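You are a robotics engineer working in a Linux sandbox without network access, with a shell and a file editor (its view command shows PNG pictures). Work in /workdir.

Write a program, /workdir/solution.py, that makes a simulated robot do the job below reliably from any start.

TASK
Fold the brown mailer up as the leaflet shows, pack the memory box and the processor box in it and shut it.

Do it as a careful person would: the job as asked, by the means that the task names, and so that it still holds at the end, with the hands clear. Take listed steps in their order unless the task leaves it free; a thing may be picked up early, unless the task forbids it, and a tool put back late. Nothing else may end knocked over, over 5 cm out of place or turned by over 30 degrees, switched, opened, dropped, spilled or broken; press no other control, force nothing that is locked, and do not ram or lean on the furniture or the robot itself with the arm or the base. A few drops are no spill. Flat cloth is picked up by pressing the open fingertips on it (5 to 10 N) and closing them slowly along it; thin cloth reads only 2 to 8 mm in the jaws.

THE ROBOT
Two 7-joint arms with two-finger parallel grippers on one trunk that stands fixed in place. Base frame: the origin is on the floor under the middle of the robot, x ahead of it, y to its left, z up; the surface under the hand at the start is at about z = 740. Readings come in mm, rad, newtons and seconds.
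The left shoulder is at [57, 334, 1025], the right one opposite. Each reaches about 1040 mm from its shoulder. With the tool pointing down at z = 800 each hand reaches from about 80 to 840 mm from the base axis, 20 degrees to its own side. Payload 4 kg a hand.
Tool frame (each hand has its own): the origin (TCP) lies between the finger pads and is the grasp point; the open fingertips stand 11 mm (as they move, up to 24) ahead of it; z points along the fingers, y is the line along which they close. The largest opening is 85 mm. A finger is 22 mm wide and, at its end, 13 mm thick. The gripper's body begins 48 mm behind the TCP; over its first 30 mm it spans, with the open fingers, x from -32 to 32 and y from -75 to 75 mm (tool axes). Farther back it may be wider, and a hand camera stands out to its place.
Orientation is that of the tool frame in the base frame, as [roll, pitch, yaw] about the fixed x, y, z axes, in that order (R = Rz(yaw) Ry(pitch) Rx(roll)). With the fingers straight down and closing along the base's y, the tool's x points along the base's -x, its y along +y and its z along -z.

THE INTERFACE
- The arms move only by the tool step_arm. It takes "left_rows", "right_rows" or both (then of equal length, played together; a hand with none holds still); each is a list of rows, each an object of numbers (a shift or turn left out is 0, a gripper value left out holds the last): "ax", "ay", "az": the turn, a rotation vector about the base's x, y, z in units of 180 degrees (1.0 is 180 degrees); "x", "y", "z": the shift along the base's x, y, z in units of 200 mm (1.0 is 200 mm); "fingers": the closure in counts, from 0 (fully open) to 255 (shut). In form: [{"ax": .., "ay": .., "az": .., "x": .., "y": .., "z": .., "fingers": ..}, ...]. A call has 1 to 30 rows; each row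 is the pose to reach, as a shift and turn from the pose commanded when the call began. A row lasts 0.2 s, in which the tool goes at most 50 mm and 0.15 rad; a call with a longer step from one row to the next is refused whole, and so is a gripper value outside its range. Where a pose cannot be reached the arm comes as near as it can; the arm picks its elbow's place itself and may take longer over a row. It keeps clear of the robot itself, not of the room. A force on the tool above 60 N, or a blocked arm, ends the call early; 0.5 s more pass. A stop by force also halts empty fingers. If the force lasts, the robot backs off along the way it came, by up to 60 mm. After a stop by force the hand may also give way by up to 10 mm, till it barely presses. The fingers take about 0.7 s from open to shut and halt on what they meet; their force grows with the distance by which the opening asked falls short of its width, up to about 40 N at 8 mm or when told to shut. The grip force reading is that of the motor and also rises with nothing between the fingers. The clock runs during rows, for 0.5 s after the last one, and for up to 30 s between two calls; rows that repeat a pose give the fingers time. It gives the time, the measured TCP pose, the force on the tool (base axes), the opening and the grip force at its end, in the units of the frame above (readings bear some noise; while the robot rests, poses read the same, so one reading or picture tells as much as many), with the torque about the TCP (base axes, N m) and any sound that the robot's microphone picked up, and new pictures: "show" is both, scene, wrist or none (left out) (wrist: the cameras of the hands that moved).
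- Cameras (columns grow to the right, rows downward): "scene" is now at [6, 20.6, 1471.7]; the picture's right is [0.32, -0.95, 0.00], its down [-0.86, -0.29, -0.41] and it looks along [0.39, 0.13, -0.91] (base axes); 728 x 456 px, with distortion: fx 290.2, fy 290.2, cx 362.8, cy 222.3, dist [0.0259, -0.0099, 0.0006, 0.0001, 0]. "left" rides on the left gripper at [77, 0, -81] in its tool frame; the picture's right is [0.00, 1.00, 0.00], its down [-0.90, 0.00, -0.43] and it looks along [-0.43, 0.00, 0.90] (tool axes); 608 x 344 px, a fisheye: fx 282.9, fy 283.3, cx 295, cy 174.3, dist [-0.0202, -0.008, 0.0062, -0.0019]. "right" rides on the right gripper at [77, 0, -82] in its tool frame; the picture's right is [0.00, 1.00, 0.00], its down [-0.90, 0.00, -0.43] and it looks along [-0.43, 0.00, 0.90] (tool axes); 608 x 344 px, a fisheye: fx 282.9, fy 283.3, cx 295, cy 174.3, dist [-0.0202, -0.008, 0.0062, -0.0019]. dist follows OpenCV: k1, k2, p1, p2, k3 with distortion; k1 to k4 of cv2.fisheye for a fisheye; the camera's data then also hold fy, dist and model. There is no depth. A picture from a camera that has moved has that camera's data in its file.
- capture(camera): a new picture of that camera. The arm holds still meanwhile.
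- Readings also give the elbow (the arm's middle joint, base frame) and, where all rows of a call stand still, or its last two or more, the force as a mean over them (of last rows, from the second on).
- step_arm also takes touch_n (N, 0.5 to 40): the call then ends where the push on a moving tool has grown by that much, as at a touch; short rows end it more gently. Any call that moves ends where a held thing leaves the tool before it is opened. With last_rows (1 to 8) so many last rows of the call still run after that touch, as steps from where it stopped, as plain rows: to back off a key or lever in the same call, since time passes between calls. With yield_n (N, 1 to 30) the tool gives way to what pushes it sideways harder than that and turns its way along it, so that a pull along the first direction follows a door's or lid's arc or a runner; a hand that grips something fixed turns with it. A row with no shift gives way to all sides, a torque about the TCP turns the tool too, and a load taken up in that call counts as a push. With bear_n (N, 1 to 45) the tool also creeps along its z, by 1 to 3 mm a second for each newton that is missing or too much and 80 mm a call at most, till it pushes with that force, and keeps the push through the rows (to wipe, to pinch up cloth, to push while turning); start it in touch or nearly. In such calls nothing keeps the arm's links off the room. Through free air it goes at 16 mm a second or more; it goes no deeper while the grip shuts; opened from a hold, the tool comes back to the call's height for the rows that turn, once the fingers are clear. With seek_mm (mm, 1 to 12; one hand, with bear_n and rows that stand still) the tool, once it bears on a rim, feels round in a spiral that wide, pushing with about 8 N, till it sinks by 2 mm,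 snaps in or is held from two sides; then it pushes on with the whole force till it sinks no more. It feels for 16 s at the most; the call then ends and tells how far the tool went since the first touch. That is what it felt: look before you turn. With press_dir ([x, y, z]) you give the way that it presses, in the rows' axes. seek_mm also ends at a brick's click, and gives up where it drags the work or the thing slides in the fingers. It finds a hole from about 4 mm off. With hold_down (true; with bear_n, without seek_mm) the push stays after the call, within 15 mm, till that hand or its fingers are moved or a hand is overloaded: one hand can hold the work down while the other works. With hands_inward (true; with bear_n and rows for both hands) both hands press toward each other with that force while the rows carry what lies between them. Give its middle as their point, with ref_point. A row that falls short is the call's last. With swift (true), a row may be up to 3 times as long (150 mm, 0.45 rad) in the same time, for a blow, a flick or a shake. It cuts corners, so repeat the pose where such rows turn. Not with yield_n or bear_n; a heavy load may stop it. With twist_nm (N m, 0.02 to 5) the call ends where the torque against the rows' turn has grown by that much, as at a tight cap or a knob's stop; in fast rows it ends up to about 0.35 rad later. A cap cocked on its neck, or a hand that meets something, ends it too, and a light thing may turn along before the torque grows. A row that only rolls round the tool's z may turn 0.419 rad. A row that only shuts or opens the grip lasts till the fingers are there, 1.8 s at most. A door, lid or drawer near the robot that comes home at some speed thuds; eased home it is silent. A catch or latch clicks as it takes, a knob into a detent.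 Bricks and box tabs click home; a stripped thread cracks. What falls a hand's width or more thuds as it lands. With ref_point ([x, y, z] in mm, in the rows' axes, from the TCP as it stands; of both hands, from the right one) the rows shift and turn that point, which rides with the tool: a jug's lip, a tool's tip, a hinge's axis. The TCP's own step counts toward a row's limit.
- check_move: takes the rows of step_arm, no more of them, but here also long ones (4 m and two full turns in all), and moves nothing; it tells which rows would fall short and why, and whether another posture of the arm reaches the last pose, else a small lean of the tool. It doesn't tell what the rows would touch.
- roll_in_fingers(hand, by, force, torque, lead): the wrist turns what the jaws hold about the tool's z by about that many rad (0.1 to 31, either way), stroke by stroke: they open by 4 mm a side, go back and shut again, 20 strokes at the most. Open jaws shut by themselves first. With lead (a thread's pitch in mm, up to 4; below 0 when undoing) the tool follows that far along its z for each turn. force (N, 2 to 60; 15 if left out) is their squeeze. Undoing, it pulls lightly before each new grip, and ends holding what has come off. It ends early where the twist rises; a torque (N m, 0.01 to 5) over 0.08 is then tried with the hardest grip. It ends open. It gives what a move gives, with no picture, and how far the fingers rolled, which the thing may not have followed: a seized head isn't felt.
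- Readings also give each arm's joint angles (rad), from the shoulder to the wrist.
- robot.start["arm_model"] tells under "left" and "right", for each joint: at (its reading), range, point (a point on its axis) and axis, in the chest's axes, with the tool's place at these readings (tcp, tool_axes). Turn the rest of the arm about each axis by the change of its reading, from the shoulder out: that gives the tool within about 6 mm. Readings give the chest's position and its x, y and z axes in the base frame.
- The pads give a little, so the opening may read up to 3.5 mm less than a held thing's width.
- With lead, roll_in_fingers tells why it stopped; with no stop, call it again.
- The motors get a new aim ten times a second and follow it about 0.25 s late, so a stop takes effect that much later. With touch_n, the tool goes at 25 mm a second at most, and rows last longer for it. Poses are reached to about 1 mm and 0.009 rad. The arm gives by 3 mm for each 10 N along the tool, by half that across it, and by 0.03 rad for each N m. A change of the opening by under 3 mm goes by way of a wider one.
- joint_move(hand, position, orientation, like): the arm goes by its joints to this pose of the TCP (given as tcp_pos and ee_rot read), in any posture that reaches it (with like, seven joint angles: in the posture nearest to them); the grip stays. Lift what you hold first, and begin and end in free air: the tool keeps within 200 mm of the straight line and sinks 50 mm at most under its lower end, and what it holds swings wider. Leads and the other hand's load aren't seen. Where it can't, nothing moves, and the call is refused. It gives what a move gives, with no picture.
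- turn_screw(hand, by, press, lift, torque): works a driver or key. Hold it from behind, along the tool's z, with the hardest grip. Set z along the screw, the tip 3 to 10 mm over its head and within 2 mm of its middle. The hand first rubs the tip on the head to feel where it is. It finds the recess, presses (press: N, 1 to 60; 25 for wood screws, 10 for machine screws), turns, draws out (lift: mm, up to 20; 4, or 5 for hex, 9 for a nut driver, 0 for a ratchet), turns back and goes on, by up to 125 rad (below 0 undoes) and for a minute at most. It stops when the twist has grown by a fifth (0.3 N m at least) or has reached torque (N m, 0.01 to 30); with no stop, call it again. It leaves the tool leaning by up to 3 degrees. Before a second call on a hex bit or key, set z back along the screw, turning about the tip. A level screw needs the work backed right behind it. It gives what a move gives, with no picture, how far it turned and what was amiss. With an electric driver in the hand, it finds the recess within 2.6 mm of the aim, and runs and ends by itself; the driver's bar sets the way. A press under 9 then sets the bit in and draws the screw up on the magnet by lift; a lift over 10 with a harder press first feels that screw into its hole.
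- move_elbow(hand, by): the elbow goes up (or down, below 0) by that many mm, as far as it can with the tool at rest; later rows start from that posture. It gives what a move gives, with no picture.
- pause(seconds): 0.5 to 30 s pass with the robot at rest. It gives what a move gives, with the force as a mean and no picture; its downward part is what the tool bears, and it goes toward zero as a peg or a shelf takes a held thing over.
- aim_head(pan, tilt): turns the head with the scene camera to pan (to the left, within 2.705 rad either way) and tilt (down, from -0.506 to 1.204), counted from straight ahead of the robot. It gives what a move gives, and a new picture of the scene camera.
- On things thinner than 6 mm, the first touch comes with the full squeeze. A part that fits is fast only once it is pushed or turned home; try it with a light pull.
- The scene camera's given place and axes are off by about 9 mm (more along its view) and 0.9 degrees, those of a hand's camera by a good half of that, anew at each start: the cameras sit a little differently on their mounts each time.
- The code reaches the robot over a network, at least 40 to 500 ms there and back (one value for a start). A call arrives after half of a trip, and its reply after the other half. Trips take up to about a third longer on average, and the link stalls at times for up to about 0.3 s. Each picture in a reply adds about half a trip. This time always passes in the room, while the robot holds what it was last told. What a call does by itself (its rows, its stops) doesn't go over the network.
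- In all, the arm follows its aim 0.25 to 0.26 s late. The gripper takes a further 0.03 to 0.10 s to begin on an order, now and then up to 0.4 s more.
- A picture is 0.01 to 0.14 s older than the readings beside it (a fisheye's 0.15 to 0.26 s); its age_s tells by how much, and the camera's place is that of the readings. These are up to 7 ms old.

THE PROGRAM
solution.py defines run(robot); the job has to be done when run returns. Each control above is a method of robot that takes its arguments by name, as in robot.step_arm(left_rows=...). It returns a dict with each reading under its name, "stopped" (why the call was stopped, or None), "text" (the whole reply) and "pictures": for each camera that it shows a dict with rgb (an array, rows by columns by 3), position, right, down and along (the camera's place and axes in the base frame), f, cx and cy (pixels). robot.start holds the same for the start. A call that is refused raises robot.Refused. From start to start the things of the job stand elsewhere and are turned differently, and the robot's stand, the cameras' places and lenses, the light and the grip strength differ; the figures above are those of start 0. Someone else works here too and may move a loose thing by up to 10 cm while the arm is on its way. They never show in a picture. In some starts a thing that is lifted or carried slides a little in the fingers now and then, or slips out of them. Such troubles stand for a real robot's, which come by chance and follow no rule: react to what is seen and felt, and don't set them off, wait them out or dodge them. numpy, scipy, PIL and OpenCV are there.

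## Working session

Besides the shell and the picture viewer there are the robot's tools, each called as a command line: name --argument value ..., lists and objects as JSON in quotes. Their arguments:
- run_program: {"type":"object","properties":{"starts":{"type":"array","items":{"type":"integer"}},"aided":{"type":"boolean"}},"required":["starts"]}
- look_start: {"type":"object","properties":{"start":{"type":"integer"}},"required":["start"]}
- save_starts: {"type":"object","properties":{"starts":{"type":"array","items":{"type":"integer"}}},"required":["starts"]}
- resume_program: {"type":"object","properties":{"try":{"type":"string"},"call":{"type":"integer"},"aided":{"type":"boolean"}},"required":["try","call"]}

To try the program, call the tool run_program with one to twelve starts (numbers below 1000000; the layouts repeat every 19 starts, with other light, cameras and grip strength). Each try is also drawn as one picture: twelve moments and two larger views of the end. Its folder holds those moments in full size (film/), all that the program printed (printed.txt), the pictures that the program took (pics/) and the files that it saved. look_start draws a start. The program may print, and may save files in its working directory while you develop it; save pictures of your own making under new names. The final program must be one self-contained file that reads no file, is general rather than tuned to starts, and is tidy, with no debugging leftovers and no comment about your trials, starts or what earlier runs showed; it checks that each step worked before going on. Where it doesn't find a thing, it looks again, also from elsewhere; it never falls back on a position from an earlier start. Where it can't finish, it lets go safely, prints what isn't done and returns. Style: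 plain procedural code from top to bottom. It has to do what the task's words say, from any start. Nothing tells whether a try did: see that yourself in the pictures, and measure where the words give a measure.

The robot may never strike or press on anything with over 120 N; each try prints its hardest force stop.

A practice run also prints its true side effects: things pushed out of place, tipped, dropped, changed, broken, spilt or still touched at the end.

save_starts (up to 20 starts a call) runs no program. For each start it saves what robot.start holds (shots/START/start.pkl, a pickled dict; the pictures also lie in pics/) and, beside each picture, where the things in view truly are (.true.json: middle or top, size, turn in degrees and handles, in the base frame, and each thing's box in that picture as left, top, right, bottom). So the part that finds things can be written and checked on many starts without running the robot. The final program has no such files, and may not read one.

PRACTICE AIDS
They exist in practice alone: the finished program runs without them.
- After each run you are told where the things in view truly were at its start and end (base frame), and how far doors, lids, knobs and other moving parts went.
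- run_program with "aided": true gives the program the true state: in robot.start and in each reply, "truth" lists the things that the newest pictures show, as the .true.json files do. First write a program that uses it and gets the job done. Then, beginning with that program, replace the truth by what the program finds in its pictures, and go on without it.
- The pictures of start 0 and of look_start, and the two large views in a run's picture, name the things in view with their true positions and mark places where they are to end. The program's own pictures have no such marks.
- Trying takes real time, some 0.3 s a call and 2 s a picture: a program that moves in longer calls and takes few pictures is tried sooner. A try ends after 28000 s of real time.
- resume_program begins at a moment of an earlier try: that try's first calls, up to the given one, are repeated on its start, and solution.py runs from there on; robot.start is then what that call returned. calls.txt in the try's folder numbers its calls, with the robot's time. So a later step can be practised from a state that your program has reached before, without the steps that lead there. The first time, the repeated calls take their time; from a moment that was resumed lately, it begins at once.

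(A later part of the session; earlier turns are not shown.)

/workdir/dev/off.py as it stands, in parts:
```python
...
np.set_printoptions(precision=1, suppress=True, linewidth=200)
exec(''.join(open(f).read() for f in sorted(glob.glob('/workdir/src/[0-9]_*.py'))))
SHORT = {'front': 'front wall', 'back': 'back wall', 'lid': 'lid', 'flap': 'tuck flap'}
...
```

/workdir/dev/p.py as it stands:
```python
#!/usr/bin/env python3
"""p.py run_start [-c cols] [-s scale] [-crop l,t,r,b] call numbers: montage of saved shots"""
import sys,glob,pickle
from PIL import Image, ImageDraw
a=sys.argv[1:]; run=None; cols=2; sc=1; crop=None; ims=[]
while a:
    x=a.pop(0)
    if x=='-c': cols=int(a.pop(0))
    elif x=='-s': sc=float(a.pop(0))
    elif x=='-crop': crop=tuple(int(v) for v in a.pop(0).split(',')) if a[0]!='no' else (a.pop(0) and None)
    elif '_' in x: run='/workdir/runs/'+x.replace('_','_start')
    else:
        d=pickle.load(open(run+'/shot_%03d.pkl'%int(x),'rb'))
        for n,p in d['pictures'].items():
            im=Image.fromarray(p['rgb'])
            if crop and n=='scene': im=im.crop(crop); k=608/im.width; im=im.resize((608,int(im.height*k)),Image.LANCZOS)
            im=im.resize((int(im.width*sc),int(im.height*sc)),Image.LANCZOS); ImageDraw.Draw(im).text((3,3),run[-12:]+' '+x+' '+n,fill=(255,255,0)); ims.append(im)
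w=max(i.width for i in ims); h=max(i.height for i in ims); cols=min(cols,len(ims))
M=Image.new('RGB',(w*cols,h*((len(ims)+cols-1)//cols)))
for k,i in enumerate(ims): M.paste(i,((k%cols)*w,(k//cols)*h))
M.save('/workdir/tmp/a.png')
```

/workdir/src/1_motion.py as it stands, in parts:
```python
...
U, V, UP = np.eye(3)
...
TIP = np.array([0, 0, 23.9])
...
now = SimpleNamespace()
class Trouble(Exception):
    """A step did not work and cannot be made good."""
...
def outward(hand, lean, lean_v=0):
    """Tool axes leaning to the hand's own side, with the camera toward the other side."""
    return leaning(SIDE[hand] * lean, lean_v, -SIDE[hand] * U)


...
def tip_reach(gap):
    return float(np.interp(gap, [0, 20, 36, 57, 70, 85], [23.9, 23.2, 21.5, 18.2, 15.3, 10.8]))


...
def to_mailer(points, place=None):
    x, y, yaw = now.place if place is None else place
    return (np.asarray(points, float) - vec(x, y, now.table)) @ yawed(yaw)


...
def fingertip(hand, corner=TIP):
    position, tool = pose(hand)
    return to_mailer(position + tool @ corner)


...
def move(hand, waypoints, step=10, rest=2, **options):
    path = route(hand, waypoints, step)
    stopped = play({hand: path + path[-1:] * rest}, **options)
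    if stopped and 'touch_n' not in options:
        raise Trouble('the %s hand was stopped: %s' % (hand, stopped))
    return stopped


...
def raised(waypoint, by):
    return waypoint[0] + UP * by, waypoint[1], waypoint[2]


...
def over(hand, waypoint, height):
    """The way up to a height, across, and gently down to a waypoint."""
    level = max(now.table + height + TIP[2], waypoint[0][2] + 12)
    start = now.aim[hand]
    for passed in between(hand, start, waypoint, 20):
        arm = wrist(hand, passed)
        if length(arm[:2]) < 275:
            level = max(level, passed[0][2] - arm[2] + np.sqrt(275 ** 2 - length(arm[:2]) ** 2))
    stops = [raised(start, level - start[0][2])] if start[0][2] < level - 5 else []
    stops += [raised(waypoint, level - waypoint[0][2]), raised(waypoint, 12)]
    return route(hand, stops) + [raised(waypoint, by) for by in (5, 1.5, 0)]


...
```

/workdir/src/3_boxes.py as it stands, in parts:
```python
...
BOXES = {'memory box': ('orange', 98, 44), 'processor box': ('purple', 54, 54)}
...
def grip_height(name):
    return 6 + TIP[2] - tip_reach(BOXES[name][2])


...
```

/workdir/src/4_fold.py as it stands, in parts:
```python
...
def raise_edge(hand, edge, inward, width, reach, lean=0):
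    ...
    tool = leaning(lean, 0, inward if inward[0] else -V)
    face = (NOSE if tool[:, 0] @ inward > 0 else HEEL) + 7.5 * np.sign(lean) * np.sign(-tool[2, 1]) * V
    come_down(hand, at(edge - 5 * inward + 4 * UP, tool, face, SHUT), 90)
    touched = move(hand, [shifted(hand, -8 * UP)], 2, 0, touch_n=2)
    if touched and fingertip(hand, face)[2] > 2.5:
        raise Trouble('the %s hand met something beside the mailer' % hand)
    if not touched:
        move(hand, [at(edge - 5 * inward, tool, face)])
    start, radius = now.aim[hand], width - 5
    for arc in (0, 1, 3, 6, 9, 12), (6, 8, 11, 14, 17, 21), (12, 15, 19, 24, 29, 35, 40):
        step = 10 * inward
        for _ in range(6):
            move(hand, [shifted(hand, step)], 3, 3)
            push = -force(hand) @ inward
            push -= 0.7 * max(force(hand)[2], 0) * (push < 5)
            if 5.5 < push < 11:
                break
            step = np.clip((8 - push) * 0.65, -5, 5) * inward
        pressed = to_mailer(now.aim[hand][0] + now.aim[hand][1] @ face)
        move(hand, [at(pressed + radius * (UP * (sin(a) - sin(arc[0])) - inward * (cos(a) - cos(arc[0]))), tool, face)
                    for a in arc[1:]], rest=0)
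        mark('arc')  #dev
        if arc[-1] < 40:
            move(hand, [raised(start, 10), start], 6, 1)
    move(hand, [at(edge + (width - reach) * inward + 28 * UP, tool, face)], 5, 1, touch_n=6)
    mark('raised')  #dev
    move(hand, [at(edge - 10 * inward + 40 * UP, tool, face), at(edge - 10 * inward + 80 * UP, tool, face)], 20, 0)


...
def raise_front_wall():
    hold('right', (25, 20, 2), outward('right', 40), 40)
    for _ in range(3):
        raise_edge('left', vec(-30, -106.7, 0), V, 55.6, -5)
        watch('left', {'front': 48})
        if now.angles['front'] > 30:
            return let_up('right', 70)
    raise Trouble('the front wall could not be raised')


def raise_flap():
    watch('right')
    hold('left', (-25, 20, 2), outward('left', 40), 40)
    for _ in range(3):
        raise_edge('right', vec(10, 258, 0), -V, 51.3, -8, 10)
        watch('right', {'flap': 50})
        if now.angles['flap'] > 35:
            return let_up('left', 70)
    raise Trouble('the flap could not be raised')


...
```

```bash
cd /workdir; cat > dev/sub.py <<'E'
def sub(f,a,b,n=1):
    s=open(f).read(); assert s.count(a)>=1,(f,a); open(f,'w').write(s.replace(a,b) if n==0 else s.replace(a,b,n))
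M,S,B,F,C=['/workdir/src/'+x for x in ('1_motion.py','2_see.py','3_boxes.py','4_fold.py','5_close.py')]
SH='/workdir/src/shim.py'
def redef(f,name,new):
    import re
    s=open(f).read(); m=re.search(r'^def %s\(.*?(?=^\S|\Z)'%name,s[0:].replace('\r',''),re.S|re.M)
    i=s.index('\ndef %s('%name)+1; m=re.search(r'\n\n\n(?=\S)',s[i:]); j=i+m.start()+1 if m else len(s)
    open(f,'w').write(s[:i]+new.strip('\n')+'\n'+s[j:] if new.strip() else s[:i]+s[j+2:])
E
python3 - <<'E'
import sys; sys.path.insert(0,'dev')
from sub import *
sub(B,"return 6 + TIP[2] - tip_reach(BOXES[name][2])","return 8 - TIP[2] + tip_reach(BOXES[name][2])")
sub(F,"start, radius = now.aim[hand], width - 5","start = now.aim[hand]")
sub(F,"pressed + radius * (","pressed + width * (")
sub(F,"for arc in (0, 1, 3, 6, 9, 12), (6, 8, 11, 14, 17, 21), (12, 15, 19, 24, 29, 35, 40):","for arc in (0, 1, 3, 6, 10, 15, 21, 26, 30), (8, 10, 13, 17, 22, 28, 34, 40):")
sub(F,"move(hand, [raised(start, 10), start], 6, 1)","move(hand, [raised(start, 24), start], 9, 1)")
sub(F,"""28 * UP, tool, face)], 5, 1, touch_n=6)""","""26 * UP, tool, face)], 5, 1, touch_n=6)""")
sub(F,"""        pressed = to_mailer(""","""        if (fingertip(hand, face) - edge) @ inward > 9:
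            raise Trouble('the %s hand missed the edge of the card' % hand)
        pressed = to_mailer(""")
sub(F,"outward('right', 40), 40)","outward('right', 40), 37)")
sub(F,"outward('left', 40), 40)","outward('left', 40), 37)")
E
bash dev/b.sh
```

```text
(no output)
```

run_program --starts '[10,6,12]' --aided true

```text
start 10: the program ran to its end; ended at 715 s after 376 calls; force stops 0; side effects: none; picture: runs/073_start10/film.png
truly, at the start (base frame, mm): brown mailer middle [455.0, -89.0, 741.0], turned 176.0 degrees; memory box middle [321.0, 141.0, 748.0], turned -135.0 degrees; brown mailer inside top [454.0, -93.0, 742.0], turned 176.0 degrees; processor box middle [457.0, 129.0, 748.0], turned -18.0 degrees; key switch middle [439.0, 274.0, 756.0], turned -90.0 degrees; key switch middle [439.0, 316.0, 756.0], turned -90.0 degrees; small knob middle [483.0, 402.0, 748.0], turned -90.0 degrees; key switch middle [395.0, 274.0, 756.0], turned -90.0 degrees; key switch middle [395.0, 316.0, 756.0], turned -90.0 degrees; rubber stamp middle [635.0, 115.0, 779.0], turned -100.0 degrees; leaflet middle [737.0, 460.0, 873.0], turned -90.0 degrees; switch holder middle [373.0, 295.0, 747.0], turned -90.0 degrees; small knob middle [483.0, 460.0, 748.0], turned -90.0 degrees; brown mailer lid middle [444.0, -245.0, 741.0], turned to -0.0 degrees (shut 90.0, open 0.0); key switch middle [351.0, 274.0, 756.0], turned -90.0 degrees; key switch middle [351.0, 316.0, 756.0], turned -90.0 degrees
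truly, at the end (base frame, mm): brown mailer middle [320.0, -164.0, 741.0], turned -114.0 degrees; memory box middle [310.0, -152.0, 750.0], turned -117.0 degrees; brown mailer inside top [324.0, -166.0, 742.0], turned -114.0 degrees; processor box middle [312.0, -152.0, 767.0], turned -25.0 degrees; brown mailer right lid wing middle [306.0, -250.0, 845.0], turned to 71.1 degrees (shut 90.0, open 0.0); brown mailer right back ear middle [312.0, -252.0, 767.0], turned to 89.5 degrees (shut 90.0, open 0.0); brown mailer right wall top middle [286.0, -241.0, 797.0], turned to 96.9 degrees (shut 90.0, open 0.0); brown mailer right outer wall middle [285.0, -243.0, 769.0], turned to 89.6 degrees (shut 90.0, open 0.0); brown mailer right inner wall middle [287.0, -238.0, 769.0], turned to 82.4 degrees (shut 90.0, open 0.0); brown mailer lid middle [359.0, -181.0, 846.0], turned to 7.2 degrees (shut 90.0, open 0.0); brown mailer right front ear middle [257.0, -228.0, 769.0], turned to 89.4 degrees (shut 90.0, open 0.0); brown mailer back wall middle [366.0, -185.0, 769.0], turned to 91.4 degrees (shut 90.0, open 0.0); brown mailer left lid wing middle [393.0, -90.0, 847.0], turned to 15.1 degrees (shut 90.0, open 0.0); brown mailer tuck flap middle [332.0, -170.0, 908.0], turned to 50.3 degrees (shut 90.0, open 0.0); brown mailer left wall top middle [354.0, -88.0, 797.0], turned to 95.0 degrees (shut 90.0, open 0.0); brown mailer left outer wall middle [355.0, -86.0, 769.0], turned to 89.5 degrees (shut 90.0, open 0.0)
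truly, parts that move: brown mailer lid turns from 90 (shut) to 0 (open) degrees: -0 at the start, -11.7 to 30.5 on the way, 7.2 at the end; brown mailer tuck flap turns from 90 (shut) to 0 (open) degrees: -0 at the start, -88.1 to 114.2 on the way, 50.3 at the end; brown mailer front wall turns from 90 (shut) to 0 (open) degrees: 0 at the start, -0.2 to 155.2 on the way, 85.3 at the end; brown mailer back wall turns from 90 (shut) to 0 (open) degrees: -0 at the start, -0 to 151.4 on the way, 91.4 at the end; brown mailer left outer wall turns from 90 (shut) to 0 (open) degrees: -0 at the start, -1.2 to 90.6 on the way, 89.5 at the end; brown mailer left front ear turns from 90 (shut) to 0 (open) degrees: -0 at the start, -36.5 to 150.3 on the way, 89.4 at the end; brown mailer left back ear turns from 90 (shut) to 0 (open) degrees: 0 at the start, -26 to 147.8 on the way, 89.5 at the end; brown mailer left wall top turns from 90 (shut) to 0 (open) degrees: -0 at the start, -0.3 to 97.1 on the way, 95 at the end

start 6: the program ran to its end; ended at 551 s after 237 calls; force stops 0; side effects: mailer right inner is still touched; mailer left side is still touched; picture: runs/073_start6/film.png
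truly, at the start (base frame, mm): brown mailer middle [384.0, -249.0, 741.0], turned -125.0 degrees; memory box middle [255.0, 42.0, 748.0], turned 73.0 degrees; brown mailer inside top [387.0, -252.0, 742.0], turned -125.0 degrees; processor box middle [402.0, 45.0, 748.0], turned 69.0 degrees; brown mailer right lid wing middle [458.0, -420.0, 741.0], turned to 0.0 degrees (shut 90.0, open 0.0); brown mailer tuck flap middle [574.0, -381.0, 741.0], turned to -0.0 degrees (shut 90.0, open 0.0); brown mailer left front ear middle [380.0, -119.0, 741.0], turned to -0.0 degrees (shut 90.0, open 0.0); stapler arm middle [759.0, -445.0, 781.0], turned to -0.0 degrees (shut 0.0, open 9.0); brown mailer lid middle [513.0, -339.0, 741.0], turned to -0.0 degrees (shut 90.0, open 0.0); brown mailer left inner wall middle [483.0, -106.0, 741.0], turned to -0.0 degrees (shut 90.0, open 0.0); brown mailer left wall top middle [466.0, -131.0, 741.0], turned to -0.0 degrees (shut 90.0, open 0.0); stapler middle [760.0, -445.0, 756.0], turned 175.0 degrees; brown mailer left outer wall middle [449.0, -156.0, 741.0], turned to 0.0 degrees (shut 90.0, open 0.0); brown mailer right back ear middle [387.0, -380.0, 741.0], turned to 0.0 degrees (shut 90.0, open 0.0); brown mailer front wall middle [319.0, -205.0, 741.0], turned to 0.0 degrees (shut 90.0, open 0.0); brown mailer back wall middle [449.0, -294.0, 741.0], turned to 0.0 degrees (shut 90.0, open 0.0)
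truly, at the end (base frame, mm): brown mailer middle [396.0, -126.0, 741.0], turned -95.0 degrees; memory box middle [295.0, 172.0, 748.0], turned 72.0 degrees; brown mailer inside top [400.0, -127.0, 742.0], turned -95.0 degrees; processor box middle [543.0, 130.0, 748.0], turned 69.0 degrees; brown mailer right inner wall middle [389.0, -210.0, 796.0], turned to 96.0 degrees (shut 90.0, open 0.0); brown mailer left wall top middle [408.0, 17.0, 741.0], turned to 2.1 degrees (shut 90.0, open 0.0); brown mailer left outer wall middle [406.0, -13.0, 741.0], turned to -0.2 degrees (shut 90.0, open 0.0); brown mailer right wall top middle [387.0, -237.0, 794.0], turned to 19.1 degrees (shut 90.0, open 0.0); brown mailer left inner wall middle [410.0, 47.0, 742.0], turned to 0.8 degrees (shut 90.0, open 0.0); brown mailer right outer wall middle [388.0, -224.0, 766.0], turned to 63.9 degrees (shut 90.0, open 0.0); brown mailer left front ear middle [371.0, -40.0, 770.0], turned to 87.6 degrees (shut 90.0, open 0.0); brown mailer right back ear middle [423.0, -204.0, 769.0], turned to 110.9 degrees (shut 90.0, open 0.0); brown mailer left back ear middle [435.0, -45.0, 769.0], turned to 86.8 degrees (shut 90.0, open 0.0); brown mailer right lid wing middle [440.0, -229.0, 848.0], turned to 0.1 degrees (shut 90.0, open 0.0); brown mailer right front ear middle [322.0, -223.0, 766.0], turned to -33.0 degrees (shut 90.0, open 0.0); brown mailer front wall middle [342.0, -122.0, 768.0], turned to 83.8 degrees (shut 90.0, open 0.0)
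truly, parts that move: brown mailer right lid wing turns from 90 (shut) to 0 (open) degrees: 0 at the start, 0 to 0.2 on the way, 0.1 at the end; brown mailer tuck flap turns from 90 (shut) to 0 (open) degrees: -0 at the start, -88.5 to 105.3 on the way, -24.3 at the end; brown mailer left front ear turns from 90 (shut) to 0 (open) degrees: -0 at the start, -61.7 to 148.2 on the way, 87.6 at the end; stapler arm turns from 0 (shut) to 9 (open) degrees: -0 at the start, -0 to -0 on the way, -0 at the end; brown mailer lid turns from 90 (shut) to 0 (open) degrees: -0 at the start, -0.1 to 30.6 on the way, 11.6 at the end; brown mailer left inner wall turns from 90 (shut) to 0 (open) degrees: -0 at the start, -0 to 0.9 on the way, 0.8 at the end; brown mailer left wall top turns from 90 (shut) to 0 (open) degrees: -0 at the start, -0.4 to 3.2 on the way, 2.1 at the end; brown mailer left outer wall turns from 90 (shut) to 0 (open) degrees: 0 at the start, -0.6 to 1.8 on the way, -0.2 at the end
AssertionError() []

start 12: the program ran to its end; ended at 535 s after 216 calls; force stops 0; side effects: mailer right roll is still touched; mailer left side is still touched; picture: runs/073_start12/film.png
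truly, at the start (base frame, mm): brown mailer middle [556.0, 42.0, 741.0], turned 146.0 degrees; memory box middle [464.0, 270.0, 748.0], turned -144.0 degrees; brown mailer inside top [554.0, 39.0, 742.0], turned 146.0 degrees; processor box middle [616.0, 245.0, 748.0], turned 124.0 degrees; brown mailer right lid wing middle [386.0, -35.0, 741.0], turned to 0.0 degrees (shut 90.0, open 0.0); key switch middle [495.0, 424.0, 756.0], turned -90.0 degrees; brown mailer right back ear middle [425.0, 37.0, 741.0], turned to 0.0 degrees (shut 90.0, open 0.0); key switch middle [451.0, 424.0, 756.0], turned -90.0 degrees; key switch middle [539.0, 424.0, 756.0], turned -90.0 degrees; brown mailer lid middle [469.0, -88.0, 741.0], turned to -0.0 degrees (shut 90.0, open 0.0); key switch middle [495.0, 466.0, 756.0], turned -90.0 degrees; key switch middle [451.0, 466.0, 756.0], turned -90.0 degrees; key switch middle [407.0, 424.0, 756.0], turned -90.0 degrees; key switch middle [539.0, 466.0, 756.0], turned -90.0 degrees; switch holder middle [473.0, 445.0, 747.0], turned -90.0 degrees; brown mailer tuck flap middle [427.0, -150.0, 741.0], turned to -0.0 degrees (shut 90.0, open 0.0)
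truly, at the end (base frame, mm): brown mailer middle [478.0, -130.0, 741.0], turned -93.0 degrees; memory box middle [464.0, 270.0, 748.0], turned -144.0 degrees; brown mailer inside top [482.0, -130.0, 742.0], turned -93.0 degrees; processor box middle [616.0, 245.0, 748.0], turned 124.0 degrees; brown mailer right wall top middle [474.0, -212.0, 797.0], turned to 91.5 degrees (shut 90.0, open 0.0); brown mailer left wall top middle [484.0, 15.0, 741.0], turned to 2.2 degrees (shut 90.0, open 0.0); brown mailer left outer wall middle [483.0, -16.0, 741.0], turned to -0.2 degrees (shut 90.0, open 0.0); brown mailer right inner wall middle [474.0, -210.0, 769.0], turned to 87.9 degrees (shut 90.0, open 0.0); brown mailer right outer wall middle [474.0, -215.0, 769.0], turned to 90.6 degrees (shut 90.0, open 0.0); brown mailer right front ear middle [442.0, -211.0, 769.0], turned to 90.5 degrees (shut 90.0, open 0.0); brown mailer left inner wall middle [486.0, 44.0, 742.0], turned to 0.7 degrees (shut 90.0, open 0.0); brown mailer left front ear middle [450.0, -45.0, 770.0], turned to 89.1 degrees (shut 90.0, open 0.0); brown mailer right back ear middle [506.0, -214.0, 769.0], turned to 91.2 degrees (shut 90.0, open 0.0); brown mailer left back ear middle [513.0, -47.0, 770.0], turned to 86.8 degrees (shut 90.0, open 0.0); brown mailer right lid wing middle [526.0, -230.0, 848.0], turned to 0.2 degrees (shut 90.0, open 0.0); brown mailer front wall middle [424.0, -127.0, 768.0], turned to 83.9 degrees (shut 90.0, open 0.0)
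truly, parts that move: brown mailer right lid wing turns from 90 (shut) to 0 (open) degrees: 0 at the start, 0 to 0.3 on the way, 0.2 at the end; brown mailer right back ear turns from 90 (shut) to 0 (open) degrees: 0 at the start, -11.4 to 145.1 on the way, 91.2 at the end; brown mailer lid turns from 90 (shut) to 0 (open) degrees: -0 at the start, -0.1 to 30.8 on the way, 11 at the end; brown mailer tuck flap turns from 90 (shut) to 0 (open) degrees: -0 at the start, -88.2 to 103.7 on the way, -24.3 at the end; brown mailer back wall turns from 90 (shut) to 0 (open) degrees: -0 at the start, -0.1 to 151.2 on the way, 83.1 at the end; brown mailer front wall turns from 90 (shut) to 0 (open) degrees: 0 at the start, -0.3 to 159.6 on the way, 83.9 at the end; brown mailer right outer wall turns from 90 (shut) to 0 (open) degrees: -0 at the start, -0.2 to 90.6 on the way, 90.6 at the end; brown mailer right front ear turns from 90 (shut) to 0 (open) degrees: -0 at the start, -54.7 to 150.3 on the way, 90.5 at the end
AssertionError() []
```

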